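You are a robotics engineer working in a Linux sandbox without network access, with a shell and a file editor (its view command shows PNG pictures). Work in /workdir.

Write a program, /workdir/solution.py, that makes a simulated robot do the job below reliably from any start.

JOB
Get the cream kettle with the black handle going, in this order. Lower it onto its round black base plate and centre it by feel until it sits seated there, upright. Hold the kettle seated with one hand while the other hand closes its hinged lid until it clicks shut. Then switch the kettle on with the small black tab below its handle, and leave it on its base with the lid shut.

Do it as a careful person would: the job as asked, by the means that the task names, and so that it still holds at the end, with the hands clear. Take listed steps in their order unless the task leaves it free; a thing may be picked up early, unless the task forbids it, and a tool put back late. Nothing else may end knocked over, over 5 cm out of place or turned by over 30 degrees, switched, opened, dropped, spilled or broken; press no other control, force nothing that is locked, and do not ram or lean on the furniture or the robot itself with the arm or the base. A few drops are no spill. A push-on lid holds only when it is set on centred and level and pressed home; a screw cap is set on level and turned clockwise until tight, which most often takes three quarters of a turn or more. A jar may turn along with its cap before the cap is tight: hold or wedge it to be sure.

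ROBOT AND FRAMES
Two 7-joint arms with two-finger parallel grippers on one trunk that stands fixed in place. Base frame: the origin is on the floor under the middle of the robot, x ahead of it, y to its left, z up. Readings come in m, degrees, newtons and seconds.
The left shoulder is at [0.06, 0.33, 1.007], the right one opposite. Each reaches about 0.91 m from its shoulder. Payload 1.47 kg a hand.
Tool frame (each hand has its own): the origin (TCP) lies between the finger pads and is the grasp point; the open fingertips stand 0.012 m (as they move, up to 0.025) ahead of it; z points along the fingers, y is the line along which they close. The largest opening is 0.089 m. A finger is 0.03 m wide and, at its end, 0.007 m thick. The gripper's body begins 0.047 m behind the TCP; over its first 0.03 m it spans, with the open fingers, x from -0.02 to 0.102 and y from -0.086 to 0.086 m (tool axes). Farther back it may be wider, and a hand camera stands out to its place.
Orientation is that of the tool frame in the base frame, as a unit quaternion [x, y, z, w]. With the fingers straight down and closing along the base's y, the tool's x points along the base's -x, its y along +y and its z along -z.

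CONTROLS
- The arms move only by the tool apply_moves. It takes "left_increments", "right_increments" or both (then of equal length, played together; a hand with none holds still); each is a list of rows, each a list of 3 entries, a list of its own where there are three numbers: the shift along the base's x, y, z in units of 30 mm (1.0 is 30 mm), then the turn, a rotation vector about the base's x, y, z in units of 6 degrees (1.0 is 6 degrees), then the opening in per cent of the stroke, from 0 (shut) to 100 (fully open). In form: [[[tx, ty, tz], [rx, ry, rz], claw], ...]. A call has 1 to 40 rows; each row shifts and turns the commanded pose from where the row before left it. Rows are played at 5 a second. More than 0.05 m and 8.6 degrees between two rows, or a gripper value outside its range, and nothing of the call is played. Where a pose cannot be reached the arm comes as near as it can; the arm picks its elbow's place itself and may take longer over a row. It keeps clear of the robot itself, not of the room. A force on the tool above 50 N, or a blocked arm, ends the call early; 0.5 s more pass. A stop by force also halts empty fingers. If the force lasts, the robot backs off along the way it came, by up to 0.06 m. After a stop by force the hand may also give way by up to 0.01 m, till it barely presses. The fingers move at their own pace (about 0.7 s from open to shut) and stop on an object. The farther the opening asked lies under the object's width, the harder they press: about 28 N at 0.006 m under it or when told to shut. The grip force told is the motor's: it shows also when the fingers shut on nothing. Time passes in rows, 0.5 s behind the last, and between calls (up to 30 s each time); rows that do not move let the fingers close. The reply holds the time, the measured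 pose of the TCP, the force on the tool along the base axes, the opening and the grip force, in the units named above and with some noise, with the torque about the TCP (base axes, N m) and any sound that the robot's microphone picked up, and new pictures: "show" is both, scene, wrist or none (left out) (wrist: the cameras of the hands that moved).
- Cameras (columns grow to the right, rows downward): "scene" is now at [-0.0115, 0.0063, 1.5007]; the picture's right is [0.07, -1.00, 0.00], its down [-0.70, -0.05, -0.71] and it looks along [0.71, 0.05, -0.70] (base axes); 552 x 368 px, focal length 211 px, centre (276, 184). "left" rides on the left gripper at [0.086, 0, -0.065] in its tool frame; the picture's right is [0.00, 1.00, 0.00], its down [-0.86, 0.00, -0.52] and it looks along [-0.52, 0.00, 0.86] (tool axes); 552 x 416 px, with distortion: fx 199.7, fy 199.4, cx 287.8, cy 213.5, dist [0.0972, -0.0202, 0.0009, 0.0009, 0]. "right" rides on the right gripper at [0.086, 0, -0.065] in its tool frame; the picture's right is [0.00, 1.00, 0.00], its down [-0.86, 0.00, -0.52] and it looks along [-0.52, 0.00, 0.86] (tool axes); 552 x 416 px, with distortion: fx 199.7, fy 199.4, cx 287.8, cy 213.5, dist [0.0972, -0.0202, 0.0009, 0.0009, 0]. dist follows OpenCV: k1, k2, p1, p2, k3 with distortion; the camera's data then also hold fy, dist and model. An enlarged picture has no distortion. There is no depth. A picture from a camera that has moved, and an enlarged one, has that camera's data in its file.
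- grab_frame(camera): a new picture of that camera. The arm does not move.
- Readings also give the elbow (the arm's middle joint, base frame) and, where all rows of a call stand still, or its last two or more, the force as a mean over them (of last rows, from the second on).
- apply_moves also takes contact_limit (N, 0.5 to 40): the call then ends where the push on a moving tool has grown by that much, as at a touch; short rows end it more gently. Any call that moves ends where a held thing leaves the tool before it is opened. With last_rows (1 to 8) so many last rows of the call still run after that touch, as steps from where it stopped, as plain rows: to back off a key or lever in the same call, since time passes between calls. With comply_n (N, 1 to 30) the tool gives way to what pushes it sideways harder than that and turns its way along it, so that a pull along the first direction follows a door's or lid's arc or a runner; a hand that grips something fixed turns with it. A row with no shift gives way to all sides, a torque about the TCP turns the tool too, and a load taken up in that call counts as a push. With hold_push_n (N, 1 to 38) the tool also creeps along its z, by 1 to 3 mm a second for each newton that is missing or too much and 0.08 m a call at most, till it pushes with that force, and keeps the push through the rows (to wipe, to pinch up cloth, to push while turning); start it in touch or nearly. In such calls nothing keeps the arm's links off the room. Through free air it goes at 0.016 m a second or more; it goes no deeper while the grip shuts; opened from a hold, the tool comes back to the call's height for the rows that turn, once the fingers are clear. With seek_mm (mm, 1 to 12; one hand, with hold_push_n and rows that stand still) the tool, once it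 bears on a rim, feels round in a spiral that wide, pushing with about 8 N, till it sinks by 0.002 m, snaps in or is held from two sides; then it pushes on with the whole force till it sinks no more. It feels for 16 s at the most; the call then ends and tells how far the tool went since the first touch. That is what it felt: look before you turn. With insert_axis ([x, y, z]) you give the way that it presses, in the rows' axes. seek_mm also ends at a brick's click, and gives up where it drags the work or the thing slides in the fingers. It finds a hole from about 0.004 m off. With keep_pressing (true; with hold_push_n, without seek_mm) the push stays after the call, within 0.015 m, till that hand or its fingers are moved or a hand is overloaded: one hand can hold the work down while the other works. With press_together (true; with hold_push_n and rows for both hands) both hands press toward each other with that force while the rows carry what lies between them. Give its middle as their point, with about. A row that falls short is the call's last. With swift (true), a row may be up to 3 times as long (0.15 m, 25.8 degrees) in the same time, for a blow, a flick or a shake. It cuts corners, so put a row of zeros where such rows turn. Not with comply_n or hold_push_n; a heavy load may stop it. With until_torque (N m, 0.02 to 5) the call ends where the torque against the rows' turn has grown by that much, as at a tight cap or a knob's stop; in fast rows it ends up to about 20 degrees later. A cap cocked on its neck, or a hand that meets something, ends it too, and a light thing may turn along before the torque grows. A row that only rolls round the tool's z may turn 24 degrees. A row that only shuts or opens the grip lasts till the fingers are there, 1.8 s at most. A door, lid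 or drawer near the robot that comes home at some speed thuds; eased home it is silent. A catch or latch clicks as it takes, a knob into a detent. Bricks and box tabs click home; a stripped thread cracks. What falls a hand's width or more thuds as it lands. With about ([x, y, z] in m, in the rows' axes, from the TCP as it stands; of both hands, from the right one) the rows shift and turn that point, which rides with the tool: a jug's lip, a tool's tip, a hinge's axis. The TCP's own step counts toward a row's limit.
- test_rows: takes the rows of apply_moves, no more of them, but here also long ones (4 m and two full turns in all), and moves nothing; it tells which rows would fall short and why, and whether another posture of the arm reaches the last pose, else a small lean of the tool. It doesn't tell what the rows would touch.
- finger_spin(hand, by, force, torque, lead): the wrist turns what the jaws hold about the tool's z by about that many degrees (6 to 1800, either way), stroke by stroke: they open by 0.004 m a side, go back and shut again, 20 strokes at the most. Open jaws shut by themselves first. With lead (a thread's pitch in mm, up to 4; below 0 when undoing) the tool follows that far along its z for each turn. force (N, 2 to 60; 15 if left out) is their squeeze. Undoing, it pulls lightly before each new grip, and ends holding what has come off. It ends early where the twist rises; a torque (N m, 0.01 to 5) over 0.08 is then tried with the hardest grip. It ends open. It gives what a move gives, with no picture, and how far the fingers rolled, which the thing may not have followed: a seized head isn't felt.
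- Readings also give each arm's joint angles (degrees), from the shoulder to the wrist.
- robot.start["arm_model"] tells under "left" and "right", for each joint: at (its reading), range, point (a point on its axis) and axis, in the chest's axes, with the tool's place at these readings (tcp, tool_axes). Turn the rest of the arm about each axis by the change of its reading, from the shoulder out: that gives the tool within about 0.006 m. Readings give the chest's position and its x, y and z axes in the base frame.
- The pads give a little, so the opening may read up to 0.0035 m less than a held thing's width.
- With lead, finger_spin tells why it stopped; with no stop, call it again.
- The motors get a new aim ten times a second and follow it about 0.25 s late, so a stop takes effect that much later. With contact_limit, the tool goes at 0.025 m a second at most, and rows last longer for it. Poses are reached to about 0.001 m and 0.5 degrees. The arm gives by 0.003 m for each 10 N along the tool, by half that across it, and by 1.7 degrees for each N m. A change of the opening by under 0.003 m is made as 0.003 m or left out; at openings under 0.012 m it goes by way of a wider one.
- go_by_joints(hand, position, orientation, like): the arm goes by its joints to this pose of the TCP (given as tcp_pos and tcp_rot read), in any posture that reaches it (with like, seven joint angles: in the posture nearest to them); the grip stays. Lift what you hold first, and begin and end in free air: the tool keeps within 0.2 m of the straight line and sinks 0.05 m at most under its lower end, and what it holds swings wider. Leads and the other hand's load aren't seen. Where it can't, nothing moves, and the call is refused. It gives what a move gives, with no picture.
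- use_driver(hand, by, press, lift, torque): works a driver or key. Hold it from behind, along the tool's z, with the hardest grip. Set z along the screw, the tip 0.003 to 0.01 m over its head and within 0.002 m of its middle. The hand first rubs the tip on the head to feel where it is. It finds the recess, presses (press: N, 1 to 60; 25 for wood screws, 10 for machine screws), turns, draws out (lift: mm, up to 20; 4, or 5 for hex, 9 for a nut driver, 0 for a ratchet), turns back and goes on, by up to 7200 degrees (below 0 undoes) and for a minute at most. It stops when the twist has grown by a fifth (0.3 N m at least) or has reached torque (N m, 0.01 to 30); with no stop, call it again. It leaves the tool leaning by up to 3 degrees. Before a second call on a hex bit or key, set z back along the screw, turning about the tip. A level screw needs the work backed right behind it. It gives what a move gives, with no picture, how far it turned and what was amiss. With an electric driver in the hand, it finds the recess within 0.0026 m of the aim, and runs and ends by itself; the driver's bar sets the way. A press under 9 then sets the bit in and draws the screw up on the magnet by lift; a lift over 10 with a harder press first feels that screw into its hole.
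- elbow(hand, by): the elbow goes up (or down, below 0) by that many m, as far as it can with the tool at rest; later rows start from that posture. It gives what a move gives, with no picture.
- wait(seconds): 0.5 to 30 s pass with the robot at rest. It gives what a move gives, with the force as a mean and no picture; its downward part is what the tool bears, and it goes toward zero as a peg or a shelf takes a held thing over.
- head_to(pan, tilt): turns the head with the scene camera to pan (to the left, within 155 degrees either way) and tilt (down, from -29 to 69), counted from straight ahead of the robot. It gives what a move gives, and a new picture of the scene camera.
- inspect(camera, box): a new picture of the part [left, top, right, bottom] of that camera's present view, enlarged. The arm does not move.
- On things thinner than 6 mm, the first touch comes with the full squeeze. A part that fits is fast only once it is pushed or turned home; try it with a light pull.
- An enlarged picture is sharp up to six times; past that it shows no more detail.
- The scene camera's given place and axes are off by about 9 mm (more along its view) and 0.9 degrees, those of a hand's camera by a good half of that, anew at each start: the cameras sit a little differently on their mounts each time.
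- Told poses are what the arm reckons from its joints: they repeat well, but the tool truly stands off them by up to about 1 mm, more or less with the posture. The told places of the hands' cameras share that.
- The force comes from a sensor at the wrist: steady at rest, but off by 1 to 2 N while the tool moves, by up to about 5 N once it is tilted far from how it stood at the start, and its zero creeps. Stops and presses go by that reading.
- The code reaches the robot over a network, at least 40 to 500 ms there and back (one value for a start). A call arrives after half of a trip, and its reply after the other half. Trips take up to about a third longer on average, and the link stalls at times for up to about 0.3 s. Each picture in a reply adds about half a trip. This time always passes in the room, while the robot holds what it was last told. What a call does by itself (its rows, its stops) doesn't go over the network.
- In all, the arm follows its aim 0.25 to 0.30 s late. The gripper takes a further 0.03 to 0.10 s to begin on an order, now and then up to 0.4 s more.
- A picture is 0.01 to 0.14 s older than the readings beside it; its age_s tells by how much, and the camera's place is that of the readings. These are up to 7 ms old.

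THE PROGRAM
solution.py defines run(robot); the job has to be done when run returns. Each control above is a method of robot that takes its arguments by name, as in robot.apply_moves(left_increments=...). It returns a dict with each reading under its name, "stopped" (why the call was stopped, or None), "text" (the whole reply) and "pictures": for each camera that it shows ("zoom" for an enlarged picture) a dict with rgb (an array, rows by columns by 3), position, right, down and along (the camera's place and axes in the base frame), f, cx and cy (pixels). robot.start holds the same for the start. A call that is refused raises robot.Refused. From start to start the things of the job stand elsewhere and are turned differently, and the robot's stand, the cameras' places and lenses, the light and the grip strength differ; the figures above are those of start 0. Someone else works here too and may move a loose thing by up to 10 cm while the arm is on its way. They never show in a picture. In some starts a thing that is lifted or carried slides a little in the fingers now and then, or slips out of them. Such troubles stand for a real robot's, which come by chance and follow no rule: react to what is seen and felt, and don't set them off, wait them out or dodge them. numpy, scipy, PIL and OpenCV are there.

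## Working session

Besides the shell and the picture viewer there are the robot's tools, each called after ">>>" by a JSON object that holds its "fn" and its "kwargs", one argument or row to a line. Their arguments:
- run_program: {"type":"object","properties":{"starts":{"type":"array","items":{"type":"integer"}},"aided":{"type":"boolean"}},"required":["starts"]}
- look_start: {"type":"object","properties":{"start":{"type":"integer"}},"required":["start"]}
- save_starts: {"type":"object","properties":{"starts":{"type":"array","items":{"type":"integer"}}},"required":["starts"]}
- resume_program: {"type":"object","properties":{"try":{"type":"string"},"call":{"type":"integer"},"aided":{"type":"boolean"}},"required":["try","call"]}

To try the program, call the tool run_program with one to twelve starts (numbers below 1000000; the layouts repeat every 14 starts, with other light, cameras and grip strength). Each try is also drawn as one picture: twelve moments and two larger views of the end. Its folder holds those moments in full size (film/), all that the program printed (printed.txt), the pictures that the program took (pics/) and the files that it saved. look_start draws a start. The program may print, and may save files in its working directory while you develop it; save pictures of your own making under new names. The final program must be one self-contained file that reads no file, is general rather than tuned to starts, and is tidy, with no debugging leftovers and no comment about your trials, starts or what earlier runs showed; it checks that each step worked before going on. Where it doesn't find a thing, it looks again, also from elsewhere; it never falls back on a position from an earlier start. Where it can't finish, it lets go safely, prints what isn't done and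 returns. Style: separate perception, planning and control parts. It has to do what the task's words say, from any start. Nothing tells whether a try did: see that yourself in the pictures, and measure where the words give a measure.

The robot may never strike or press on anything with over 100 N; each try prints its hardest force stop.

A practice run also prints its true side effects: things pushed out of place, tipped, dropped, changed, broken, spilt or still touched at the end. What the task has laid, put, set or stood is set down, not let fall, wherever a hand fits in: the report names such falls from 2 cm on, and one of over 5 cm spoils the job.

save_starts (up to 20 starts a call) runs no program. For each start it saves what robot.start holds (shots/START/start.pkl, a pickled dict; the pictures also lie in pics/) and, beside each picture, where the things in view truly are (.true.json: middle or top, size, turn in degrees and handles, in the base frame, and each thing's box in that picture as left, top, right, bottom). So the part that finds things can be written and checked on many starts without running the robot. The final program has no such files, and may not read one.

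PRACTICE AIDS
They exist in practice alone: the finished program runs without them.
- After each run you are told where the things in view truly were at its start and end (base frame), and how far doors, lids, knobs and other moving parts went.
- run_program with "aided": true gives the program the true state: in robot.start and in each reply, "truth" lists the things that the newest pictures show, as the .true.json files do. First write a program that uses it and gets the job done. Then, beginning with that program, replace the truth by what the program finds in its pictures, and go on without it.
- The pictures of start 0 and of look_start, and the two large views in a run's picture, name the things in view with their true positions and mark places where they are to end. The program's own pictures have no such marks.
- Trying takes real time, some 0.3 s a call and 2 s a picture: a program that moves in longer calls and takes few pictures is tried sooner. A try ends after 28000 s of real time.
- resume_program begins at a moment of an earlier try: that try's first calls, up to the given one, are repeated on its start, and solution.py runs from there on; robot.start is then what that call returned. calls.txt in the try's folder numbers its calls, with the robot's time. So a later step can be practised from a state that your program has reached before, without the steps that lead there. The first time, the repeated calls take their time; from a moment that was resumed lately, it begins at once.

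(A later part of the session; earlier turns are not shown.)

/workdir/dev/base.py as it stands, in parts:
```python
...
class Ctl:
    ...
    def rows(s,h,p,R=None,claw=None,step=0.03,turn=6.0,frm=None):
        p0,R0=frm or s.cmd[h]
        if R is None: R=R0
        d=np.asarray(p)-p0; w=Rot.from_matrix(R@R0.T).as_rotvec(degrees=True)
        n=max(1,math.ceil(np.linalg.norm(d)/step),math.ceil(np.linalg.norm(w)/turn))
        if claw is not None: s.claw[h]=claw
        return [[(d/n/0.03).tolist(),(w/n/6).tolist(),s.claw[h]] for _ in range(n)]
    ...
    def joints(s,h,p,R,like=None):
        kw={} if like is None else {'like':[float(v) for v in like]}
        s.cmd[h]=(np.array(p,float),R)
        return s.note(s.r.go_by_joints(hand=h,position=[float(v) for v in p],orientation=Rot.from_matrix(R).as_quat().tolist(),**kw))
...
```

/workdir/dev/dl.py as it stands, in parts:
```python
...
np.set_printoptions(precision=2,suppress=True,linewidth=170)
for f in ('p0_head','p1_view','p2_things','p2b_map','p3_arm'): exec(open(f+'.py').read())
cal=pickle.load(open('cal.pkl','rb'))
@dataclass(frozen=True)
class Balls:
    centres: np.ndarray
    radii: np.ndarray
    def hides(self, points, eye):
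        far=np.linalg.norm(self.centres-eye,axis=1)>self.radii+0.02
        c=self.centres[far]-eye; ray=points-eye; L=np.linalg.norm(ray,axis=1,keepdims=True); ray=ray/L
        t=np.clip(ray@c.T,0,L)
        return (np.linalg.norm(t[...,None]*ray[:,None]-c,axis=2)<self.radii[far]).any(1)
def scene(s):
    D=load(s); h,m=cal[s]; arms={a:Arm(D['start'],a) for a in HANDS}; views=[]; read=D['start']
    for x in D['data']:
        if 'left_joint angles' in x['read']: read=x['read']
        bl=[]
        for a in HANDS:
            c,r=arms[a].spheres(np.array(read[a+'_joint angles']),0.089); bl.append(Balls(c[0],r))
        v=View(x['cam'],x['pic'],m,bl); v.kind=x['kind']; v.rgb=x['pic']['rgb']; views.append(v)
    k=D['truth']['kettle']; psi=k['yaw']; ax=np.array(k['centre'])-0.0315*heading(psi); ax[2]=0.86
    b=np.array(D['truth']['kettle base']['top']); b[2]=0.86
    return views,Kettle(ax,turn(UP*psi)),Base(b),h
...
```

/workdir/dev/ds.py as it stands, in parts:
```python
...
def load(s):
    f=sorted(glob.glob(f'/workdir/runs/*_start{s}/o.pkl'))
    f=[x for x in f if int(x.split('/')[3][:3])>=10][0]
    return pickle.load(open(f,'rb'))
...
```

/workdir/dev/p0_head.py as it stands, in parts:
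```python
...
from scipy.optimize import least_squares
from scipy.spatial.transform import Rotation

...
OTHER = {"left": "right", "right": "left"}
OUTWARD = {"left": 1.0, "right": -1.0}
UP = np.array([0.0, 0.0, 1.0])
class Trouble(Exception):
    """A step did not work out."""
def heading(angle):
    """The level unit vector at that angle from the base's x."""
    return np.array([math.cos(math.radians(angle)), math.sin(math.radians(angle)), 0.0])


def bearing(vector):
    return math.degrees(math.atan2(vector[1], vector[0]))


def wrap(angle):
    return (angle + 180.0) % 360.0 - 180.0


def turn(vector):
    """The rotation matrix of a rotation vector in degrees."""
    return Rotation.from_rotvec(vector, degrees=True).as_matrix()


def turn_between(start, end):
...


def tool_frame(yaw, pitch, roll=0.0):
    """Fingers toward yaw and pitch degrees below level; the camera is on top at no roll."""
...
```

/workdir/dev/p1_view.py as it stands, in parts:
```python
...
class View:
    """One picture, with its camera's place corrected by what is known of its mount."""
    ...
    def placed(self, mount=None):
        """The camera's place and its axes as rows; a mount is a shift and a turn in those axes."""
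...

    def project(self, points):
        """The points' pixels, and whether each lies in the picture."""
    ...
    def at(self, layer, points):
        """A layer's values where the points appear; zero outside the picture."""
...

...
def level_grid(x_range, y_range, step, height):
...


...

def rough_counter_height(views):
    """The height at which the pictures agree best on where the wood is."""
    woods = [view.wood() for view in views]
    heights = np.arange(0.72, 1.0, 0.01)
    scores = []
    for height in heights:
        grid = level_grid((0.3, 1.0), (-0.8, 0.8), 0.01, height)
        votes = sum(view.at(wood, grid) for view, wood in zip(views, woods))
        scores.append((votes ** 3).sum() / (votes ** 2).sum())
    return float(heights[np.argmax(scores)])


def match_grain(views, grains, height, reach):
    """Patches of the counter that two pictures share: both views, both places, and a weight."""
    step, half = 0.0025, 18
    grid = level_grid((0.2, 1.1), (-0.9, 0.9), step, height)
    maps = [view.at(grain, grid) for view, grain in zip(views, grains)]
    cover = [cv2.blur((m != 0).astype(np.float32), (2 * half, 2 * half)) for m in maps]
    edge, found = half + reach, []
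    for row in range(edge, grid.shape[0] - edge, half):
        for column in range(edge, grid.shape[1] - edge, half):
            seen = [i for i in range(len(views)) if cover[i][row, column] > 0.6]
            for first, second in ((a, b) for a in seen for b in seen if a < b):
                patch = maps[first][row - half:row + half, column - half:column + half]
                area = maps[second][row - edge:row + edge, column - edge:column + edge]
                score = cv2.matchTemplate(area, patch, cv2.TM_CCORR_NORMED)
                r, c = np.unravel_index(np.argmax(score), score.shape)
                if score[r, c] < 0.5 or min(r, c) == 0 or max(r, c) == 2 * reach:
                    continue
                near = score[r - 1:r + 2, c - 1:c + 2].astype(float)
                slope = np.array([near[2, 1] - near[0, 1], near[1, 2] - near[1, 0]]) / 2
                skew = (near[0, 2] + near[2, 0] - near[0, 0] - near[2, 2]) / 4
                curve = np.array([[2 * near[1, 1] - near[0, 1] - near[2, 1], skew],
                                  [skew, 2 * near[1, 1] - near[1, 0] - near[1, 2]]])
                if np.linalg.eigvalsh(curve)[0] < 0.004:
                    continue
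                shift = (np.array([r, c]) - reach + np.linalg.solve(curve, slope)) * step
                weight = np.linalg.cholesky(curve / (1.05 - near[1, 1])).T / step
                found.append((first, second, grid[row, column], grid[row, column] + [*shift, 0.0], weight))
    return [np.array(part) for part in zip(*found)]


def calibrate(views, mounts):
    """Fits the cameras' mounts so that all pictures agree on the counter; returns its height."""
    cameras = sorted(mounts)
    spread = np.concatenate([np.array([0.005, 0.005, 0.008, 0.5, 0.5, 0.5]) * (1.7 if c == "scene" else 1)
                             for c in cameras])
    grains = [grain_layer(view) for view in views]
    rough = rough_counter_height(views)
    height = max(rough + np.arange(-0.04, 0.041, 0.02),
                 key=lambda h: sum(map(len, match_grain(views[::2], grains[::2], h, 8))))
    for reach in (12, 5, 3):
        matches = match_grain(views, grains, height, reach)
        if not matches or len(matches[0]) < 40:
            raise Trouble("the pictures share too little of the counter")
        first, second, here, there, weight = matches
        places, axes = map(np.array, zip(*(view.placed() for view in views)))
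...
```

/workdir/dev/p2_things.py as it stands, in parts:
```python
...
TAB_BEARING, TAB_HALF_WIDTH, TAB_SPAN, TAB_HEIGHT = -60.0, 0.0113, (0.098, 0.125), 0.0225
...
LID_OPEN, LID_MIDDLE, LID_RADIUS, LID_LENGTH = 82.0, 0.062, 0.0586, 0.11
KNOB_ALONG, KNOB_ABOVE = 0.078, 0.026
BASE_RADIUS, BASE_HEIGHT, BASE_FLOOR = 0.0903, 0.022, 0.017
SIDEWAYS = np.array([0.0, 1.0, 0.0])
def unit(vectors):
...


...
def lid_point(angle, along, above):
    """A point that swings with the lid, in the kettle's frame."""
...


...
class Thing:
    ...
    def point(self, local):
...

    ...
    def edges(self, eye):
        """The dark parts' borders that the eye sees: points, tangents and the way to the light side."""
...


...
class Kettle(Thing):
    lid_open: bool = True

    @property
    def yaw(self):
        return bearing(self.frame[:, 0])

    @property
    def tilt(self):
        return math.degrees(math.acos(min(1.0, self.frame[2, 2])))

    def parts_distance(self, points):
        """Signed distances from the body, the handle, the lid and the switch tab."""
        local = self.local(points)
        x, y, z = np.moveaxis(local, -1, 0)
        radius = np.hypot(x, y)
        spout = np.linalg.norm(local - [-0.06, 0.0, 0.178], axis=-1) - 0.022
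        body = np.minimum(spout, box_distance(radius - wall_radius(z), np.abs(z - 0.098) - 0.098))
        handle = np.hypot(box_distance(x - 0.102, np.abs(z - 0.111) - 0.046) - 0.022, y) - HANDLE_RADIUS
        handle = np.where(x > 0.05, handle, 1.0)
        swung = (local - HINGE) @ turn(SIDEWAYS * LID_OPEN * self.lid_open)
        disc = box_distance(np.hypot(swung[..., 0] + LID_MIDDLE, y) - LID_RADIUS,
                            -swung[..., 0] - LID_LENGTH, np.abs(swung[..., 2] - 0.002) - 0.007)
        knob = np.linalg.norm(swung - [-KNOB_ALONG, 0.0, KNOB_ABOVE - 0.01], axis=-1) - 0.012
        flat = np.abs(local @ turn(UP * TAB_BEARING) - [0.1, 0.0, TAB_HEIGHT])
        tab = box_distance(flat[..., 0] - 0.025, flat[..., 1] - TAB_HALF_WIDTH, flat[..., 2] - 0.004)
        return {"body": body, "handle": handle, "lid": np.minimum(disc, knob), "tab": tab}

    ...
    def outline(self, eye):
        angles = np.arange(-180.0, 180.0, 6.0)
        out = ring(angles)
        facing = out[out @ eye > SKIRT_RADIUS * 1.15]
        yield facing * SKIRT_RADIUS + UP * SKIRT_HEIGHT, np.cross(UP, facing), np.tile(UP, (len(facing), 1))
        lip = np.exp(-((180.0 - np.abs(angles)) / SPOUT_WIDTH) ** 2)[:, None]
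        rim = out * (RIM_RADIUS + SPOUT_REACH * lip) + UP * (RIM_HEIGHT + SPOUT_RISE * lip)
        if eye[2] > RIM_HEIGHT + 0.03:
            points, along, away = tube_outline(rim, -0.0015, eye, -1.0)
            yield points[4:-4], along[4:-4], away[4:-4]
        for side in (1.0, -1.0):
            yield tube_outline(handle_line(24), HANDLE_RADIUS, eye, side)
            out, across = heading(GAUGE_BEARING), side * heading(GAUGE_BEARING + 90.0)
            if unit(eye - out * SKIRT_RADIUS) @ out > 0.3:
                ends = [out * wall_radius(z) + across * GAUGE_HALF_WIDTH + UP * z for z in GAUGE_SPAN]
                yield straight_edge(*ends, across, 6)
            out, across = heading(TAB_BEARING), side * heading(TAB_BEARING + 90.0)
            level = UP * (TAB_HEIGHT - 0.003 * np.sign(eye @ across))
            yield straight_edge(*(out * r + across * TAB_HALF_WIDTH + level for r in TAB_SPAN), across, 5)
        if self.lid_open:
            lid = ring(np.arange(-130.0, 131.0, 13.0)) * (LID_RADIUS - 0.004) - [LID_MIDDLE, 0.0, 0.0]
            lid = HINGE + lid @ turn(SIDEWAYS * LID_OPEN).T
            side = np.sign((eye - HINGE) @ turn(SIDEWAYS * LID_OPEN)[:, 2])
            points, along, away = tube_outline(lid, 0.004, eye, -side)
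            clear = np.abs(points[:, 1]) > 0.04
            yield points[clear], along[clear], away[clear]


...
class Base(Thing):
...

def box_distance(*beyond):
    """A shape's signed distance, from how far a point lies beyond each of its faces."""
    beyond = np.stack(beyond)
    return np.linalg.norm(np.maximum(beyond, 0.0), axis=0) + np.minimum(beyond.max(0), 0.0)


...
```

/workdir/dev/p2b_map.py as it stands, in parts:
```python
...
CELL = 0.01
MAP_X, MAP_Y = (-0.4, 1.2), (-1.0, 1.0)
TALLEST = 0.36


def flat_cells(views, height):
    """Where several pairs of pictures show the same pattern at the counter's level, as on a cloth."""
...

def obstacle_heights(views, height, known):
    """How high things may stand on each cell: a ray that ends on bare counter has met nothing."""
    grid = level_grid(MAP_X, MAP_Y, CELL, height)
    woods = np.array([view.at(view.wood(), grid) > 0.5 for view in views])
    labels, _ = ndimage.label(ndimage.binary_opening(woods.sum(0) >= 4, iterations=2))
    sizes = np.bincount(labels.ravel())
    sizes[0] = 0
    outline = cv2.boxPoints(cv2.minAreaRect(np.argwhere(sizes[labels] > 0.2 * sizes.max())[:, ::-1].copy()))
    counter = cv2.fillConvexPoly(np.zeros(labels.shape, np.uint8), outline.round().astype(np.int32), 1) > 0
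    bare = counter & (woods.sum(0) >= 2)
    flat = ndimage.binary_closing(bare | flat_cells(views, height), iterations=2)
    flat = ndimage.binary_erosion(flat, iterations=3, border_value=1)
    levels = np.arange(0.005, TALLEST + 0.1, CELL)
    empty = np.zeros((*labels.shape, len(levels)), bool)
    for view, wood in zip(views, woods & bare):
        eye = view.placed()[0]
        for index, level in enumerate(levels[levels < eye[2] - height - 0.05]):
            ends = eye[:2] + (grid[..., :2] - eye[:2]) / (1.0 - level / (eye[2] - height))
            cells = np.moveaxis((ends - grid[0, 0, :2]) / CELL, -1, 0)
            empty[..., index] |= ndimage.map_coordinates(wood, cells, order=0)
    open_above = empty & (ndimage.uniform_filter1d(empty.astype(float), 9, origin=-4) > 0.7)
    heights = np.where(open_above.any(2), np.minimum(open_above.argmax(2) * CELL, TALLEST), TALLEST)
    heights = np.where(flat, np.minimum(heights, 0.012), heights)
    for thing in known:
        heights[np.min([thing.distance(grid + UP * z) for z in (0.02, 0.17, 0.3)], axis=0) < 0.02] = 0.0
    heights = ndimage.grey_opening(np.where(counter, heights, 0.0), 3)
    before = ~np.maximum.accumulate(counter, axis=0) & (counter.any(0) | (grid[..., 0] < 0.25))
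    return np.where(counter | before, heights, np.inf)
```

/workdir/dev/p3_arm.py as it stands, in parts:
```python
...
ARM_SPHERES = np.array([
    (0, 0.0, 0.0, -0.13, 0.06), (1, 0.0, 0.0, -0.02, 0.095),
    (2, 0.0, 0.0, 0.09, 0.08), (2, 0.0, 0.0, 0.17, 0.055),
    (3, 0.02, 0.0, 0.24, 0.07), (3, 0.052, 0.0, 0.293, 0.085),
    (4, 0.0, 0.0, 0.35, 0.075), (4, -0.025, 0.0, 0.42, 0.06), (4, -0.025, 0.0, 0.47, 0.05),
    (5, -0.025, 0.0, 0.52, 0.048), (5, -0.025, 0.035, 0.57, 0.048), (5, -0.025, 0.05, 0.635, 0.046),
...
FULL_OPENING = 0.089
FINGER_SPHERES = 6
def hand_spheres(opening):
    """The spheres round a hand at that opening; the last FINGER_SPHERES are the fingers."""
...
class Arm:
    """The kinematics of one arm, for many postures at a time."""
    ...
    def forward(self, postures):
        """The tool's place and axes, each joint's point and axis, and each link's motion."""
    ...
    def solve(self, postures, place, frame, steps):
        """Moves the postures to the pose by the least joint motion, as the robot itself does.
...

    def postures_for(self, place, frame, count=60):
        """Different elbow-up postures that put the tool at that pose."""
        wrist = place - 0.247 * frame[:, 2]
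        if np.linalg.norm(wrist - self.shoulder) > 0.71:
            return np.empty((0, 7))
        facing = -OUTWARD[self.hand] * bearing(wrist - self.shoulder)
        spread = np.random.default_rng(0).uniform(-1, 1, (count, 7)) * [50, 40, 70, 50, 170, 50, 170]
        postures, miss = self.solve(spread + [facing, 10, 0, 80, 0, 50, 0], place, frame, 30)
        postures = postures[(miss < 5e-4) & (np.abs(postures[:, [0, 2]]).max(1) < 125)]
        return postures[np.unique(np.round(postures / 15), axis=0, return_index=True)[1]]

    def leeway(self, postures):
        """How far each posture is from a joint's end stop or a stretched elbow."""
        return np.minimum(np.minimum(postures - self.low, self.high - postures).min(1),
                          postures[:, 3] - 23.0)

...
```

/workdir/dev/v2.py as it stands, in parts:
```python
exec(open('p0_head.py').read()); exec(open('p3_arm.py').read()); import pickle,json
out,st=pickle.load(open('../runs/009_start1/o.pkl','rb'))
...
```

```bash
cd /workdir/dev; python3 - <<'E'
s=open('p2_things.py').read()
s=s.replace("    lid_open: bool = True\n","    lid: float = LID_OPEN\n").replace("turn(SIDEWAYS * LID_OPEN * self.lid_open)","turn(SIDEWAYS * self.lid)").replace("if self.lid_open:","if self.lid == LID_OPEN:")
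s=s.replace('''def box_distance(''','''@dataclass(frozen=True)
class Balls:
    """Spheres that stand for a part of the robot."""
    centres: np.ndarray
    radii: np.ndarray

    def distance(self, points):
        return (cdist(points.reshape(-1, 3), self.centres) - self.radii).min(1).reshape(points.shape[:-1])

    def hides(self, points, eye):
        apart = np.linalg.norm(self.centres - eye, axis=1) > self.radii + 0.02
        centres, rays = self.centres[apart] - eye, unit(points - eye)
        nearest = np.clip(rays @ centres.T, 0.0, np.linalg.norm(points - eye, axis=1, keepdims=True))
        misses = np.linalg.norm(nearest[..., None] * rays[:, None] - centres, axis=2)
        return (misses < self.radii[apart]).any(1)


def box_distance(''')
open('p2_things.py','w').write(s)
s=open('p0_head.py').read()
s=s.replace("from scipy.spatial.transform","from scipy.sparse.csgraph import dijkstra\nfrom scipy.spatial.distance import cdist\nfrom scipy.spatial.transform")
open('p0_head.py','w').write(s)
s=open('dl.py').read()
a=s.index("@dataclass"); b=s.index("def scene")
open('dl.py','w').write(s[:a]+s[b:])
s=open('p1_view.py').read()
a=s.index("def rough_counter_height"); b=s.index("def match_grain")
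s=s[:a]+'''def rough_counter(views):
    """The middle of the counter, at the height at which the pictures agree best on the wood."""
    woods, found = [view.wood() for view in views], []
    for height in np.arange(0.72, 1.0, 0.01):
        grid = level_grid((0.3, 1.0), (-0.8, 0.8), 0.01, height)
        votes = sum(view.at(wood, grid) for view, wood in zip(views, woods)) + 1e-6
        middle = np.average(grid.reshape(-1, 3), 0, votes.ravel() ** 2)
        found.append(((votes ** 3).sum() / (votes ** 2).sum(), middle))
    return max(found, key=lambda item: item[0])[1]


'''+s[b:]
s=s.replace("rough = rough_counter_height(views)","rough = rough_counter(views)[2]")
open('p1_view.py','w').write(s)
s=open('p2b_map.py').read()
a=s.index("def obstacle_heights")
s=s[:a]+'''def counter_outline(votes, grid):
    """From where the wood is seen: how far each cell lies inside the counter's front, back and ends."""
    labels, _ = ndimage.label(ndimage.binary_opening(votes >= 4, iterations=2))
    sizes = np.bincount(labels.ravel())
    sizes[0] = 0
    if sizes.max() < 500:
        raise Trouble("no counter is in sight")
    middle, sides, angle = cv2.minAreaRect(grid[sizes[labels] > 0.2 * sizes.max(), :2].astype(np.float32))
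    middle, inward = np.array([*middle, 0.0]), heading(angle + 90.0 * (sides[1] < sides[0]))
    inward *= np.sign(inward @ middle)
    depth, aside = (grid - middle) @ inward, (grid - middle) @ np.cross(UP, inward)
    return min(sides) / 2 + depth, min(sides) / 2 - depth, max(sides) / 2 - np.abs(aside)


def carve(views, woods, grid):
    """How high things may stand on each cell: a ray that ends on bare counter has met nothing."""
    levels = np.arange(0.005, TALLEST + 0.1, CELL)
    empty = np.zeros((*grid.shape[:2], len(levels)), bool)
    for view, wood in zip(views, woods):
        eye = view.placed()[0]
        above = eye[2] - grid[0, 0, 2]
        for index, level in enumerate(levels[levels < above - 0.05]):
            ends = eye[:2] + (grid[..., :2] - eye[:2]) / (1.0 - level / above)
            cells = np.moveaxis((ends - grid[0, 0, :2]) / CELL, -1, 0)
            empty[..., index] |= ndimage.map_coordinates(wood, cells, order=0)
    open_above = empty & (ndimage.uniform_filter1d(empty.astype(float), 9, origin=-4) > 0.7)
    return np.where(open_above.any(2), np.minimum(open_above.argmax(2) * CELL, TALLEST), TALLEST)


class Room:
    """The counter and all but the known things on it. What was not seen to be free counts as solid."""

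    def __init__(self, views, height, known):
        grid = level_grid(MAP_X, MAP_Y, CELL, height)
        woods = np.array([view.at(view.wood(), grid) > 0.5 for view in views])
        front, back, ends = counter_outline(woods.sum(0), grid)
        counter = (front > 0) & (back > 0) & (ends > 0)
        bare = counter & (woods.sum(0) >= 2)
        flat = ndimage.binary_closing(bare | flat_cells(views, height), iterations=2)
        flat = ndimage.binary_opening(flat & ~bare, np.ones((7, 7)))
        heights = np.where(counter & ~ndimage.binary_dilation(flat), carve(views, woods & bare, grid), 0.0)
        heights[(front < 0.08) & (heights < 0.12)] = 0.0
        for thing in known:
            heights[np.min([thing.distance(grid + UP * z) for z in (0.02, 0.17, 0.3)], axis=0) < 0.012] = 0.0
        heights = np.where(counter | (front <= 0), ndimage.grey_opening(heights, 3), np.inf)
        levels = np.arange(0.0, 0.95, CELL)
        solid = (levels < heights[..., None]) & (heights[..., None] > CELL)
        solid |= (levels > SHELF_HEIGHT) & (back[..., None] < SHELF_DEPTH)
        self.height, self.corner, self.heights = height, grid[0, 0], heights
        self.field = (ndimage.distance_transform_edt(~solid) - 0.5) * CELL
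        self.spare = ndimage.distance_transform_edt(bare & (front > 0.08)) * CELL

    def distance(self, points):
        """The distance from anything that rises above the counter."""
        cells = np.moveaxis((points - self.corner) / CELL, -1, 0)
        return ndimage.map_coordinates(self.field, cells, order=1, mode="nearest")

    def bare_around(self, points):
        """How far the bare counter reaches round the points."""
        cells = np.moveaxis((points - self.corner)[..., :2] / CELL, -1, 0)
        return ndimage.map_coordinates(self.spare, cells, order=1)
'''
s=s.replace("TALLEST = 0.36\n","TALLEST = 0.36\nSHELF_HEIGHT, SHELF_DEPTH = 0.55, 0.26\n")
open('p2b_map.py','w').write(s)
s=open('p3_arm.py').read()
a=s.index("    def postures_for"); b=s.index("    def leeway")
s=s[:a]+'''    def follow(self, postures, places, frames):
        """The postures (path, step, joint) along paths of tool poses, and the worst miss on each."""
        track, worst = [], 0.0
        for step in range(places.shape[1]):
            postures, miss = self.solve(postures, places[:, step], frames[:, step], 3)
            track.append(postures)
            worst = np.maximum(worst, miss)
        return np.stack(track, 1), worst

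    def guesses(self, wrists, random):
        """For each place of the wrist, an elbow-up posture to start solving from."""
        facing = -OUTWARD[self.hand] * np.degrees(np.arctan2(*(wrists - self.shoulder).T[1::-1]))
        postures = random.uniform(-1, 1, (len(wrists), 7)) * [50, 40, 70, 50, 170, 50, 170]
        postures[:, 0] += facing
        return postures + [0, 10, 0, 80, 0, 50, 0]

'''+s[b:]
s=s.replace('''        return np.minimum(np.minimum(postures - self.low, self.high - postures).min(1),
                          postures[:, 3] - 23.0)''','''        stops = np.minimum(postures - self.low, self.high - postures).min(1)
        return np.min([stops, postures[:, 3] - 23.0, 135.0 - np.abs(postures[:, [0, 2]]).max(1)], axis=0)''')
s+='''
    def balls(self, posture, opening):
        centres, radii = self.spheres(posture, opening)
        return Balls(centres[0], radii)
'''
open('p3_arm.py','w').write(s)
E
cat > p4_plan.py <<'E'


# ======================================================================================
# Planning: what a hand can do at the kettle
# ======================================================================================

HOOK_POINT, HOOK_DEPTH, HOOK_OPENING, HOOK_ROLL = np.array([0.092, 0.0, 0.111]), 0.008, 0.036, 5.0
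BAR_POINT, BAR_OPENING = np.array([0.1243, 0.0, 0.11]), 0.05
TAB_POINT = 0.113 * heading(TAB_BEARING) + 0.026 * UP
CARRY_HEIGHT = 0.036
KETTLE_SPHERES = np.array([(0.0, 0.0, 0.04, 0.08), (0.0, 0.0, 0.11, 0.074), (-0.012, 0.0, 0.18, 0.07),
                           (0.05, 0.0, 0.26, 0.06), (*TAB_POINT, 0.018)])


@dataclass(frozen=True)
class Stroke:
    """Places, in a thing's frame, that the tool passes at one orientation; the first is in free air."""
    places: np.ndarray
    frame: np.ndarray
    opening: float

    def on(self, thing):
        return thing.point(self.places), thing.frame @ self.frame

    def room(self, kettle, steps=slice(None), touched=()):
        """The hand's least distance from a kettle at the origin; the fingers may meet touched parts."""
        hand = hand_spheres(self.opening)
        centres = self.places[steps, None] + hand[:, :3] @ self.frame.T
        gaps = kettle.distance(centres)
        gaps[:, -FINGER_SPHERES:] = kettle.distance(centres[:, -FINGER_SPHERES:], touched)
        return (gaps - hand[:, 3]).min()


def pressing_corner(frame):
    """From the TCP to the lowest edge of the shut fingertips."""
    return frame @ [-0.014 * np.clip(3.0 * frame[2, 0], -1.0, 1.0), 0.0, 0.024]


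def hook_strokes():
    """Level fingers, one above the other, go sideways into the handle's loop."""
    for side in (1.0, -1.0):
        frame = np.column_stack([heading(0.0), np.cross(side * SIDEWAYS, heading(0.0)), side * SIDEWAYS])
        places = HOOK_POINT + np.outer([-0.1, -0.045, HOOK_DEPTH], side * SIDEWAYS)
        yield Stroke(places, frame, FULL_OPENING)


def hold_strokes():
    """The fingers take the handle's upright bar between them."""
    for yaw in range(110, 251, 20):
        for pitch in (5.0, 25.0, 45.0):
            frame = tool_frame(yaw, pitch)
            stroke = Stroke(BAR_POINT - np.outer([0.08, 0.04, 0.0], frame[:, 2]), frame, BAR_OPENING)
            if stroke.room(Kettle(np.zeros(3)), touched=("handle", "body")) > 0.006:
                yield stroke


def lid_strokes():
    """Shut fingers come behind the open lid's knob and follow it down."""
    angles = (LID_OPEN, 70.0, 55.0, 40.0, 25.0, 12.0)
    knob = [lid_point(angle, KNOB_ALONG, KNOB_ABOVE + 0.003) for angle in angles]
    behind = lid_point(LID_OPEN, KNOB_ALONG, KNOB_ABOVE + 0.025)
    for yaw in range(60, 301, 20):
        for pitch, roll in ((20.0, 0.0), (40.0, 0.0), (60.0, 0.0), (85.0, 0.0), (60.0, 180.0), (85.0, 180.0)):
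            frame = tool_frame(yaw, pitch, roll)
            tips = np.array([behind + 0.04 * UP - 0.04 * frame[:, 2], behind, *knob])
            stroke = Stroke(tips - pressing_corner(frame), frame, 0.0)
            lids = [Kettle(np.zeros(3), lid=angle) for angle in angles]
            if (stroke.room(lids[0], slice(0, 2)) > 0.003
                    and all(stroke.room(lid, slice(i + 2, i + 3), ("lid",)) > 0.008 for i, lid in enumerate(lids))):
                yield stroke


def knob_strokes():
    """Shut fingers come down on the knob of a lid that has fallen to."""
    knob = lid_point(12.0, KNOB_ALONG, KNOB_ABOVE + 0.003)
    for yaw in range(0, 360, 30):
        for pitch in (20.0, 50.0, 80.0):
            frame = tool_frame(yaw, pitch)
            yield Stroke(knob + np.outer([0.05, 0.0], UP) - pressing_corner(frame), frame, 0.0)


def switch_strokes():
    """Shut fingers come down on the tab."""
    for aside in range(-100, 101, 20):
        for pitch, roll in ((30.0, 0.0), (50.0, 0.0), (70.0, 0.0), (88.0, 0.0), (70.0, 180.0), (88.0, 180.0)):
            frame = tool_frame(TAB_BEARING + 180.0 + aside, pitch, roll)
            start = 0.04 * UP - 0.04 * frame[:, 2] + 0.02 * heading(TAB_BEARING)
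            tips = TAB_POINT + np.array([start, 0.014 * UP, -0.008 * UP])
            stroke = Stroke(tips - pressing_corner(frame), frame, 0.0)
            if stroke.room(Kettle(np.zeros(3), lid=0.0), touched=("tab",)) > 0.007:
                yield stroke


def watch_strokes():
    """Poses from which a hand's camera sees what stands at the origin."""
    for yaw in range(0, 360, 20):
        for pitch, distance in ((25.0, 0.28), (45.0, 0.3), (45.0, 0.4), (65.0, 0.42)):
            for roll in (0.0, 180.0):
                frame = tool_frame(yaw, pitch, roll)
                yield Stroke((0.06 * UP - distance * frame[:, 2])[None], frame, FULL_OPENING)


# ======================================================================================
# Planning: postures, routes and the order of the job
# ======================================================================================

PARK = np.array([0.0, -35.0, 0.0, 75.0, 0.0, 110.0, -135.0])
MAST = Balls(np.array([(-0.07, 0.0, z) for z in np.arange(0.9, 1.6, 0.08)]), np.full(9, 0.1))
AMPLE = 0.025


@dataclass(frozen=True)
class Option:
    """One arm's way to make a stroke, and the room that it leaves to spare."""
    hand: str
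    stroke: Stroke
    postures: np.ndarray
    margin: float


@dataclass(frozen=True)
class Carry:
    """A way to hook the kettle, carry it through these poses and leave it at the last."""
    hook: Option
    poses: list
    margin: float


def standing(place, yaw, like):
    return replace(like, place=np.array(place), frame=turn(UP * yaw))


class Planner:

    def __init__(self, arms, room):
        self.arms, self.room = arms, room
        self.random = np.random.default_rng(0)
        self.hooks, self.holds = list(hook_strokes()), list(hold_strokes())
        self.lids, self.knobs = list(lid_strokes()), list(knob_strokes())
        self.switches, self.watches = list(switch_strokes()), list(watch_strokes())

    def free_space(self, centres, radii):
        """The least room to spare between spheres (..., sphere, 3) and the counter or what is on it."""
        return np.minimum((self.room.distance(centres) - radii).min(-1) - 0.012,
                          2.0 * ((centres[..., 2] - radii).min(-1) - self.room.height - 0.009))

    def margins(self, hand, postures, opening, things=(), touched=None):
        """The room to spare in each posture; the hand itself may be close to the touched thing."""
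        arm, links, count = self.arms[hand], ARM_SPHERES[:, 0], len(ARM_SPHERES)
        shape, postures = postures.shape[:-1], postures.reshape(-1, 7)
        centres, radii = arm.spheres(postures, opening)
        near, far = np.flatnonzero(links <= 2), np.r_[np.flatnonzero(links >= 6), count:len(radii)]
        own = np.linalg.norm(centres[:, near, None] - centres[:, None, far], axis=3)
        spare = [(own - radii[near, None] - radii[far]).min((1, 2)), 0.002 * (arm.leeway(postures) - 3.0),
                 self.free_space(centres[:, 2:], radii[2:])]
        for thing in (MAST, *things):
            gap = 0.015 if isinstance(thing, Balls) else 0.0
            spare.append((thing.distance(centres[:, 2:]) - radii[2:]).min(1) - gap)
        if touched is not None:
            spare.append((touched.distance(centres[:, 2:count]) - radii[2:count]).min(1) - 0.005)
        return np.min(spare, axis=0).reshape(shape)

    def options(self, hand, strokes, thing, things=(), seeds=14, near=PARK):
        """The ways in which an arm can make any of the strokes at a thing, the best first."""
        arm, opening, usable = self.arms[hand], strokes[0].opening, []
        spheres = hand_spheres(opening)
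        for stroke in strokes:
            places, frame = stroke.on(thing)
            if (np.linalg.norm(places - 0.247 * frame[:, 2] - arm.shoulder, axis=1).max() < 0.71
                    and self.free_space(places[:, None] + spheres[:, :3] @ frame.T, spheres[:, 3]).min() > 0):
                usable += [stroke] * seeds
        if not usable:
            return []
        places, frames = map(np.array, zip(*(stroke.on(thing) for stroke in usable)))
        postures = arm.guesses(places[:, 0] - 0.247 * frames[:, :, 2], self.random)
        postures, miss = arm.solve(postures, places[:, 0], frames, 22)
        solved = np.flatnonzero((miss < 1e-3) & (arm.leeway(postures) > 3.0))
        if not len(solved):
            return []
        frames = np.repeat(frames[solved, None], places.shape[1], 1)
        tracks, miss = arm.follow(postures[solved], places[solved], frames)
        margins = self.margins(hand, tracks, opening, things, thing).min(1)
        order = np.argsort(2e-5 * np.abs(tracks[:, 0] - near).sum(1) - np.minimum(margins, AMPLE))
        return [Option(hand, usable[solved[i]], tracks[i], min(margins[i], AMPLE))
                for i in order if miss[i] < 1e-3 and margins[i] > 0]

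    def best_option(self, strokes, thing, things, **how):
        found = [option for hand in HANDS for option in self.options(hand, strokes, thing, things, **how)[:1]]
        return max(found, key=lambda option: option.margin, default=None)

    def hold_and_shut(self, kettle, base, seeds=10):
        """The best pair of a hold on the handle and a stroke on the lid: margin, hold, lid."""
        best = (0.0, None, None)
        for holder in HANDS:
            holds = self.options(holder, self.holds, kettle, [base], seeds)
            strokes = self.lids if kettle.lid else self.knobs
            lids = self.options(OTHER[holder], strokes, kettle, [], seeds)[:120] if holds else []
            if not lids:
                continue
            centres, radii = self.arms[OTHER[holder]].spheres(np.vstack([o.postures[::2] for o in lids]), 0.0)
            for hold in holds[::max(1, len(holds) // 24)]:
                gaps = self.arms[holder].balls(hold.postures[-1], BAR_OPENING).distance(centres) - radii
                margins = np.minimum(gaps.reshape(len(lids), -1).min(1) - 0.015, [o.margin for o in lids])
                margin = min(hold.margin, margins.max())
                if margin > best[0] + 0.001:
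                    best = (margin, hold, lids[margins.argmax()])
        return best

    def ending(self, kettle, base):
        """The room to spare for shutting the lid and switching on, with the kettle standing so."""
        switch = self.best_option(self.switches, replace(kettle, lid=0.0), [base], seeds=10)
        return min(switch.margin, self.hold_and_shut(kettle, base)[0]) if switch else 0.0

    def hook_options(self, kettle, base):
        """For each hand and side of the handle, some of the postures in which it can hook."""
        found = {(hand, side): self.options(hand, [stroke], kettle, [base], 40)[:8]
                 for hand in HANDS for side, stroke in enumerate(self.hooks)}
        return {key: options for key, options in found.items() if options}

    def carry(self, hooks, start, goal, base, turning, things=(), detours=24):
        """The best way to bring the kettle to the goal with one of these hooks, turning it so far."""
        hand, stroke = hooks[0].hand, hooks[0].stroke
        share = np.r_[0.5, self.random.uniform(0.0, 1.0, detours)][:, None]
        ends = np.array([[*start.place[:2], 0.0], [*goal.place[:2], 1.0]])
        vias = ends[0] + share * (ends[1] - ends[0])
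        vias[1:] += self.random.normal(0.0, 1.0, (detours, 3)) * [0.06, 0.06, 0.3]
        paths = np.concatenate([np.linspace(ends[0], vias, 9), np.linspace(vias, ends[1], 9)[1:]]).swapaxes(0, 1)
        yaws = start.yaw + turning * np.clip(paths[..., 2], 0.0, 1.0)
        frames = turn(yaws.reshape(-1, 1) * UP).reshape(*yaws.shape, 3, 3)
        paths[..., 2] = self.room.height + CARRY_HEIGHT
        centres = paths[:, :, None] + KETTLE_SPHERES[:, :3] @ frames.swapaxes(2, 3)
        spare = (self.room.distance(centres) - KETTLE_SPHERES[:, 3]).min((1, 2))
        way_out = standing(goal.place, start.yaw + turning, goal)
        places = np.concatenate([paths + frames @ stroke.places[-1],
                                 np.tile(way_out.point(stroke.places[::-1]), (len(paths), 1, 1))], 1)
        tools = np.concatenate([frames, np.repeat(frames[:, -1:], len(stroke.places), 1)], 1) @ stroke.frame
        which, path = np.divmod(np.arange(len(hooks) * len(paths)), len(paths))
        tracks, miss = self.arms[hand].follow(np.array([o.postures[-1] for o in hooks])[which],
                                              places[path], tools[path])
        margins = np.min([self.margins(hand, tracks, FULL_OPENING, [base, *things]).min(1), spare[path],
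                          np.array([o.margin for o in hooks])[which], np.where(miss < 1e-3, AMPLE, -1.0)], axis=0)
        lengths = np.linalg.norm(np.diff(paths, axis=1), axis=2).sum(1)
        best = np.argmax(margins - 0.01 * lengths[path])
        poses = [standing(place, yaw, start) for place, yaw in zip(paths[path[best]], yaws[path[best]])]
        return Carry(hooks[which[best]], poses + [way_out], margins[best])

    def best_carry(self, start, goals, base, floor, tries=12):
        """The best carry to one of the goals (worth, kettle, hook options) and its worth, above a floor."""
        hooks, candidates, best = self.hook_options(start, base), [], (floor, None)
        for worth, goal, leaving in goals:
            short = wrap(goal.yaw - start.yaw)
            for key in set(hooks) & set(leaving):
                for turning in (short, short - math.copysign(360.0, short)):
                    bound = min(worth, hooks[key][0].margin, leaving[key][0].margin)
                    if abs(turning) < 240.0:
                        candidates.append((bound, 2e-5 * abs(turning), key, goal, turning))
        for bound, toll, key, goal, turning in sorted(candidates, key=lambda c: (c[1] - c[0], c[2]))[:tries]:
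            if bound - toll > best[0]:
                carry = self.carry(hooks[key], start, goal, base, turning)
                best = max(best, (min(bound, carry.margin) - toll, carry), key=lambda item: item[0])
        return best

    def seats(self, kettle, base):
        """The ways in which the kettle may stand on its base so that the job can be finished."""
        for yaw in range(0, 360, 12):
            seated = standing(base.place + UP * BASE_FLOOR, yaw, kettle)
            leaving = self.hook_options(seated, base)
            worth = self.ending(seated, base) if leaving else 0.0
            if worth > 0:
                yield worth, seated, leaving

    def stages(self, kettle, base):
        """Free places where the kettle may be set down and taken anew, the most promising first."""
        places = level_grid((0.3, 0.8), (-0.6, 0.6), 0.06, self.room.height).reshape(-1, 3)
        places = places[(self.room.bare_around(places) > 0.1) & (base.distance(places) > 0.12)]
        rating = np.minimum(self.room.distance(places + 0.1 * UP), 0.3) - 0.3 * cdist(places, [kettle.place])[:, 0]
        found = []
        for place in places[np.argsort(-rating)[:9:3]]:
            for yaw in range(0, 360, 20):
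                stage = standing(place, yaw, kettle)
                hooks = self.hook_options(stage, base)
                if len(hooks) > 1:
                    found.append((sorted(o[0].margin for o in hooks.values())[-2], stage, hooks))
        return sorted(found, key=lambda item: -item[0])

    def next_carry(self, kettle, base, seats):
        """Straight onto the base where there is room for that; else to a place for a new grip."""
        worth, carry = self.best_carry(kettle, seats, base, -0.005, 30)
        if worth < 0.004:
            taking = set(self.hook_options(kettle, base))
            for bound, stage, hooks in [s for s in self.stages(kettle, base) if taking & set(s[2])][:16]:
                onward = self.best_carry(stage, seats, base, worth + 0.004, 4)
                if onward[1] is not None:
                    first = self.best_carry(kettle, [(onward[0], stage, hooks)], base, worth + 0.004)
                    if first[1] is not None:
                        worth, carry = first
        if carry is None or carry.margin <= 0:
            raise Trouble("the arms have no room to bring the kettle to its base")
        return carry

    def watch(self, hand, thing, things, near):
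        """A posture in which a hand's camera has a clear view of a thing."""
        def sight(option):
            places, frame = option.stroke.on(thing)
            eye = places[0] + frame @ [0.086, 0.0, -0.065]
            points = thing.edges(eye)[0]
            seen = ~np.any([other.hides(points, eye) for other in things], axis=0)
            return np.sum(seen) / np.linalg.norm(eye - thing.place) ** 0.5

        upright = Thing(thing.place)
        options = [o for o in self.options(hand, self.watches, replace(thing, frame=upright.frame), [thing, *things], 6, near)
                   if o.margin >= AMPLE]
        thing = replace(thing, frame=upright.frame)
        return max(options[:25], key=sight).postures[0] if options else None

    def route(self, hand, start, goal, opening, things):
        """Postures from start to goal, between which the arm can go straight by its joints."""
        arm, ends = self.arms[hand], np.array([start, goal], float)
        at_ends = self.margins(hand, ends, opening, things)
        places, frames = arm.forward(ends)[:2]
        shifts = self.random.normal(0.0, 0.06, (40, 2, 3)) + 0.1 * UP - 0.06 * frames[:, :, 2]
        raised = arm.solve(np.tile(ends, (40, 1)), (places + shifts).reshape(-1, 3), np.tile(frames, (40, 1, 1)), 6)[0]
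        mixed = self.random.dirichlet([0.7] * 3, 260) @ np.vstack([ends, PARK])
        nodes = np.vstack([PARK, raised, mixed + self.random.normal(0.0, 22.0, mixed.shape)])
        nodes = np.vstack([ends, nodes[self.margins(hand, nodes, opening, things) > AMPLE]])
        weights = np.array([1.0, 1.0, 0.7, 0.7, 0.4, 0.4, 0.25])
        lengths, passed = cdist(nodes * weights, nodes * weights) + 5.0, set()

        def passable(a, b):
            way = np.linspace(nodes[a], nodes[b], int(lengths[a, b] / 1.5))
            from_ends = cdist(way * weights, ends * weights)
            needed = np.minimum(0.02, (at_ends - 0.004 + 0.001 * from_ends).min(1))
            return np.all(self.margins(hand, way, opening, things) > needed)

        for _ in range(700):
            before = dijkstra(lengths, indices=1, return_predecessors=True)[1]
            if before[0] < 0:
                break
            chain = [0]
            while chain[-1] != 1:
                chain.append(before[chain[-1]])
            for a, b in zip(chain, chain[1:]):
                if (a, b) not in passed and not passable(a, b):
                    lengths[a, b] = lengths[b, a] = 0.0
                    break
                passed.add((a, b))
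            else:
                return nodes[chain]
        raise Trouble(f"the {hand} arm has no free way")
E
sed -i "s/'p3_arm')/'p3_arm','p4_plan')/" dl.py
cat > t12.py <<'E'
exec(open('dl.py').read())
import json,os
# rooms: nominal from start 9, turned from start 1
def room_of(s):
    f=f'room{s}.pkl'
    V,K,B,h=scene(s); return Room([v for v in V if '_' not in v.kind],h,[K,B])
def truth(s):
    T=json.load(open(glob.glob(f'/workdir/shots/{s}/pics/*scene*.true.json')[0])); T=T if isinstance(T,list) else T.get('things',T); d={t['name']:t for t in T}
    k=d['kettle']; psi=k['yaw']; ax=np.array(k['centre'])-0.0315*heading(psi); ax[2]=0.86
    b=d.get('kettle base'); b=np.array(b.get('top',b.get('centre'))) if b else np.array([.8,.05,0]); b[2]=0.86
    return Kettle(ax,turn(UP*psi)),Base(b)
for s in map(int,sys.argv[1:]):
    st=pickle.load(open(f'/workdir/shots/{s}/start.pkl','rb')); arms={h:Arm(st,h) for h in HANDS}
    room=room_of(s); K,B=truth(s); t=time.time(); P=Planner(arms,room)
    if s==int(sys.argv[1]): print(len(P.holds),len(P.lids),len(P.switches),'park',[P.margins(h,PARK[None],0.089) for h in HANDS])
    seats=list(P.seats(K,B)); print(s,'seats',[(round(k.yaw),round(w*1000),[a[0]+str(b) for a,b in l]) for w,k,l in seats],round(time.time()-t,1))
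    print('   hooks',{k:round(o[0].margin*1000) for k,o in P.hook_options(K,B).items()})
    try:
        c=P.next_carry(K,B,seats); print('   carry',c.hook.hand,round(c.margin*1000),round(K.yaw),'->',round(c.poses[-1].yaw),c.poses[-1].place,c.hook.postures[0].round(),round(time.time()-t,1))
        t=time.time(); r=P.route(c.hook.hand,PARK,c.hook.postures[0],0.036,[K,B,arms[OTHER[c.hook.hand]].balls(PARK,0.089)]); print('   route',len(r),round(time.time()-t,1))
    except Trouble as e: print('   ',e,round(time.time()-t,1))
E
(python3 t12.py 0 1 3 > a.txt 2>&1 &  python3 t12.py 8 9 11 > b.txt 2>&1; wait); cat a.txt b.txt
```

```text
24 76 19 park [array([0.07]), array([0.07])]
0 seats [(-132, 25, ['l0']), (-120, 25, ['l0']), (-108, 9, ['l0', 'r0'])] 0.8
   hooks {('left', 1): 25, ('right', 1): 25}
    the arms have no room to bring the kettle to its base 1.2
1 seats [(108, 25, ['r1'])] 0.8
   hooks {('right', 0): 25}
    the arms have no room to bring the kettle to its base 2.2
3 seats [(-132, 25, ['l0']), (-120, 25, ['l0']), (-108, 25, ['l0', 'r0']), (-96, 25, ['l0', 'r0']), (-84, 25, ['l0', 'r0']), (-72, 25, ['l0', 'r0']), (-60, 25, ['l0', 'r0']), (-48, 25, ['l0', 'r0'])] 2.7
   hooks {}
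    the arms have no room to bring the kettle to its base 3.5
24 76 19 park [array([0.07]), array([0.07])]
8 seats [(144, 23, ['l1', 'r1']), (156, 25, ['r1']), (168, 25, ['r1']), (-156, 24, ['l0']), (-144, 25, ['l0', 'r0']), (-132, 25, ['l0', 'r0']), (-120, 25, ['l0', 'r0']), (-108, 25, ['l0', 'r0']), (-96, 9, ['l0', 'r0'])] 3.5
   hooks {('left', 1): 20, ('right', 1): 25}
   carry left 20 108 -> 144 [ 0.69 -0.    0.88] [  87.  -16.  -10.  168.  -86.   95. -118.] 3.9
   route 3 0.0
9 seats [(-132, 25, ['l0', 'r0']), (-120, 25, ['r0']), (-108, 3, ['l0', 'r0'])] 1.0
   hooks {('left', 0): 25, ('right', 0): 7}
   carry right 7 -59 -> -120 [0.75 0.07 0.88] [  16.  -31.   36.  173. -160.   54.  -84.] 1.3
   route 2 0.0
11 seats [(-132, 25, ['l0', 'r0']), (-120, 25, ['l0', 'r0']), (-108, 25, ['l0', 'r0'])] 1.2
   hooks {('right', 1): 22}
    the arms have no room to bring the kettle to its base 3.0
```

```bash
cd /workdir/dev; cat > p5_body.py <<'E'


# ======================================================================================
# Control: the robot's motions and senses
# ======================================================================================

class Body:
    """The robot's controls, with the poses and openings last asked of its hands."""

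    def __init__(self, robot):
        self.robot, self.reading, self.sounds = robot, robot.start, []
        self.arms = {hand: Arm(robot.start, hand) for hand in HANDS}
        self.aim = {hand: self.pose(hand) for hand in HANDS}
        self.asked_opening = {hand: self.opening(hand) for hand in HANDS}
        self.mounts = {camera: np.zeros(6) for camera in (*HANDS, "scene")}

    def pose(self, hand):
        frame = Rotation.from_quat(self.reading[f"{hand}_tcp_rot"]).as_matrix()
        return np.array(self.reading[f"{hand}_tcp_pos"]), frame

    def posture(self, hand):
        return np.array(self.reading[f"{hand}_joint angles"])

    def opening(self, hand):
        return self.reading[f"{hand}_opening"]

    def force(self, hand):
        return np.array(self.reading.get(f"{hand}_mean force", self.reading[f"{hand}_ft_force"]))

    def balls(self, hand):
        return self.arms[hand].balls(self.posture(hand), self.opening(hand))

    def note(self, reply):
        """Keeps a reply's readings and sounds; returns why the motion was stopped, if it was."""
        self.reading = reply
        if "heard" in reply:
            self.sounds.append(str(reply["heard"]))
        return reply["stopped"]

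    def rest(self, seconds=0.5):
        self.note(self.robot.wait(seconds=seconds))

    def glide(self, hand, poses, pace=0.02, opening=None, rest=0, limit=None):
        """Takes the tool through poses (place, frame) at pace metres a row, then rests some rows."""
        if opening is not None:
            self.asked_opening[hand] = opening
        claw = float(np.clip(100.0 * self.asked_opening[hand] / FULL_OPENING, 0.0, 100.0))
        rows, (place, frame) = [], self.aim[hand]
        for next_place, next_frame in poses:
            shift, twist = next_place - place, turn_between(frame, next_frame)
            count = math.ceil(max(np.linalg.norm(shift), 0.004 * np.linalg.norm(twist), 1e-6) / pace)
            rows += [[(shift / count / 0.03).tolist(), (twist / count / 6.0).tolist(), claw]] * count
            place, frame = next_place, next_frame
        rows += [[[0.0] * 3, [0.0] * 3, claw]] * rest
        self.aim[hand] = place, frame
        guard = {} if limit is None else {"contact_limit": limit}
        for first in range(0, len(rows), 40):
            stopped = self.note(self.robot.apply_moves(**{f"{hand}_increments": rows[first:first + 40]}, **guard))
            if stopped:
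                self.aim[hand] = self.pose(hand)
                raise Trouble(f"the {hand} hand was stopped: {stopped}")

    def shift(self, hand, by, **how):
        place, frame = self.aim[hand]
        self.glide(hand, [(place + by, frame)], **how)

    def grip(self, hand, opening):
        self.glide(hand, [], opening=opening, rest=5)

    def hop(self, hand, posture, splits=2):
        """Goes straight by the joints to a posture, in halves where it is far or the robot refuses."""
        change = np.abs(posture - self.posture(hand))
        if change[:4].max() <= 50.0 and change.max() <= 120.0:
            place, frame = self.arms[hand].pose(posture)
            try:
                stopped = self.note(self.robot.go_by_joints(
                    hand=hand, position=place.tolist(), like=posture.tolist(),
                    orientation=Rotation.from_matrix(frame).as_quat().tolist()))
            except self.robot.Refused as refusal:
                if not splits:
                    raise Trouble(f"the {hand} arm refused a way: {refusal}") from refusal
                splits -= 1
            else:
                self.aim[hand] = self.pose(hand) if stopped else (place, frame)
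                if stopped:
                    raise Trouble(f"the {hand} arm was stopped: {stopped}")
                return
        self.hop(hand, (posture + self.posture(hand)) / 2, splits)
        self.hop(hand, posture, splits)

    def view_of(self, camera, picture):
        return View(camera, picture, self.mounts, [self.balls(hand) for hand in HANDS])

    def picture(self, camera):
        return self.view_of(camera, self.robot.grab_frame(camera=camera)["pictures"][camera])

    def face(self, point):
        """Turns the head toward a point; returns its picture."""
        tilt = math.degrees(math.atan2(1.5 - point[2], math.hypot(*point[:2])))
        reply = self.robot.head_to(pan=bearing(point), tilt=min(tilt, 60.0))
        self.note(reply)
        return self.view_of("scene", reply["pictures"]["scene"])

    def close_up(self, view, point, radius):
        """An enlarged picture of a point's surroundings, where that shows more than the view itself."""
        pixel, inside = view.project(point)
        half = view.focal[0] * radius / np.linalg.norm(point - view.placed()[0])
        if not inside or half > 130:
            return view
        box = np.r_[np.maximum(pixel - half, 0), np.minimum(pixel + half, view.size)].astype(int)
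        return self.view_of(view.camera, self.robot.inspect(camera=view.camera, box=box.tolist())["pictures"]["zoom"])
E
cat > e9.py <<'E'

import pickle
SURVEY = ((-10.0, 0.33, 0.285, 75.0, -165.0), (0.0, 0.56, 0.295, 55.0, 0.0), (35.0, 0.37, 0.32, 80.0, 125.0))
def survey_postures(arm, middle):
    facing = bearing(middle - arm.shoulder)
    for aside, reach, rise, pitch, roll in SURVEY:
        yaw = facing + OUTWARD[arm.hand] * aside
        guess = [-OUTWARD[arm.hand] * yaw, -10.0, 0.0, 70.0, 0.0, 70.0, 0.0]
        posture = arm.solve(guess, arm.shoulder + reach * heading(yaw) + rise * UP, tool_frame(yaw, pitch), 30)[0][0]
        yield np.r_[posture[:6], roll]
def run(robot):
    b=Body(robot); data=[]
    vo=b.view_of
    def view_of(cam,pic):
        data.append(dict(cam=cam,kind='W',pic=pic,read={k:v for k,v in b.reading.items() if 'joint angles' in k})); return vo(cam,pic)
    b.view_of=view_of
    views=[b.view_of(c,p) for c,p in robot.start['pictures'].items()]
    for h in HANDS: b.hop(h,PARK)
    mid=rough_counter(views); views.append(b.face(mid)); mid=rough_counter(views); print(mid)
    for h in HANDS:
        for q in survey_postures(b.arms[h],mid):
            b.hop(h,q); b.rest(); views.append(b.picture(h))
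        b.hop(h,PARK)
    print(b.reading['t'])
    pickle.dump(dict(data=data,start={k:v for k,v in robot.start.items() if k!='pictures'}),open('w.pkl','wb'))
E
cat p0_head.py p1_view.py p2_things.py p2b_map.py p3_arm.py p4_plan.py p5_body.py e9.py > ../solution.py
```

```text
(no output)
```

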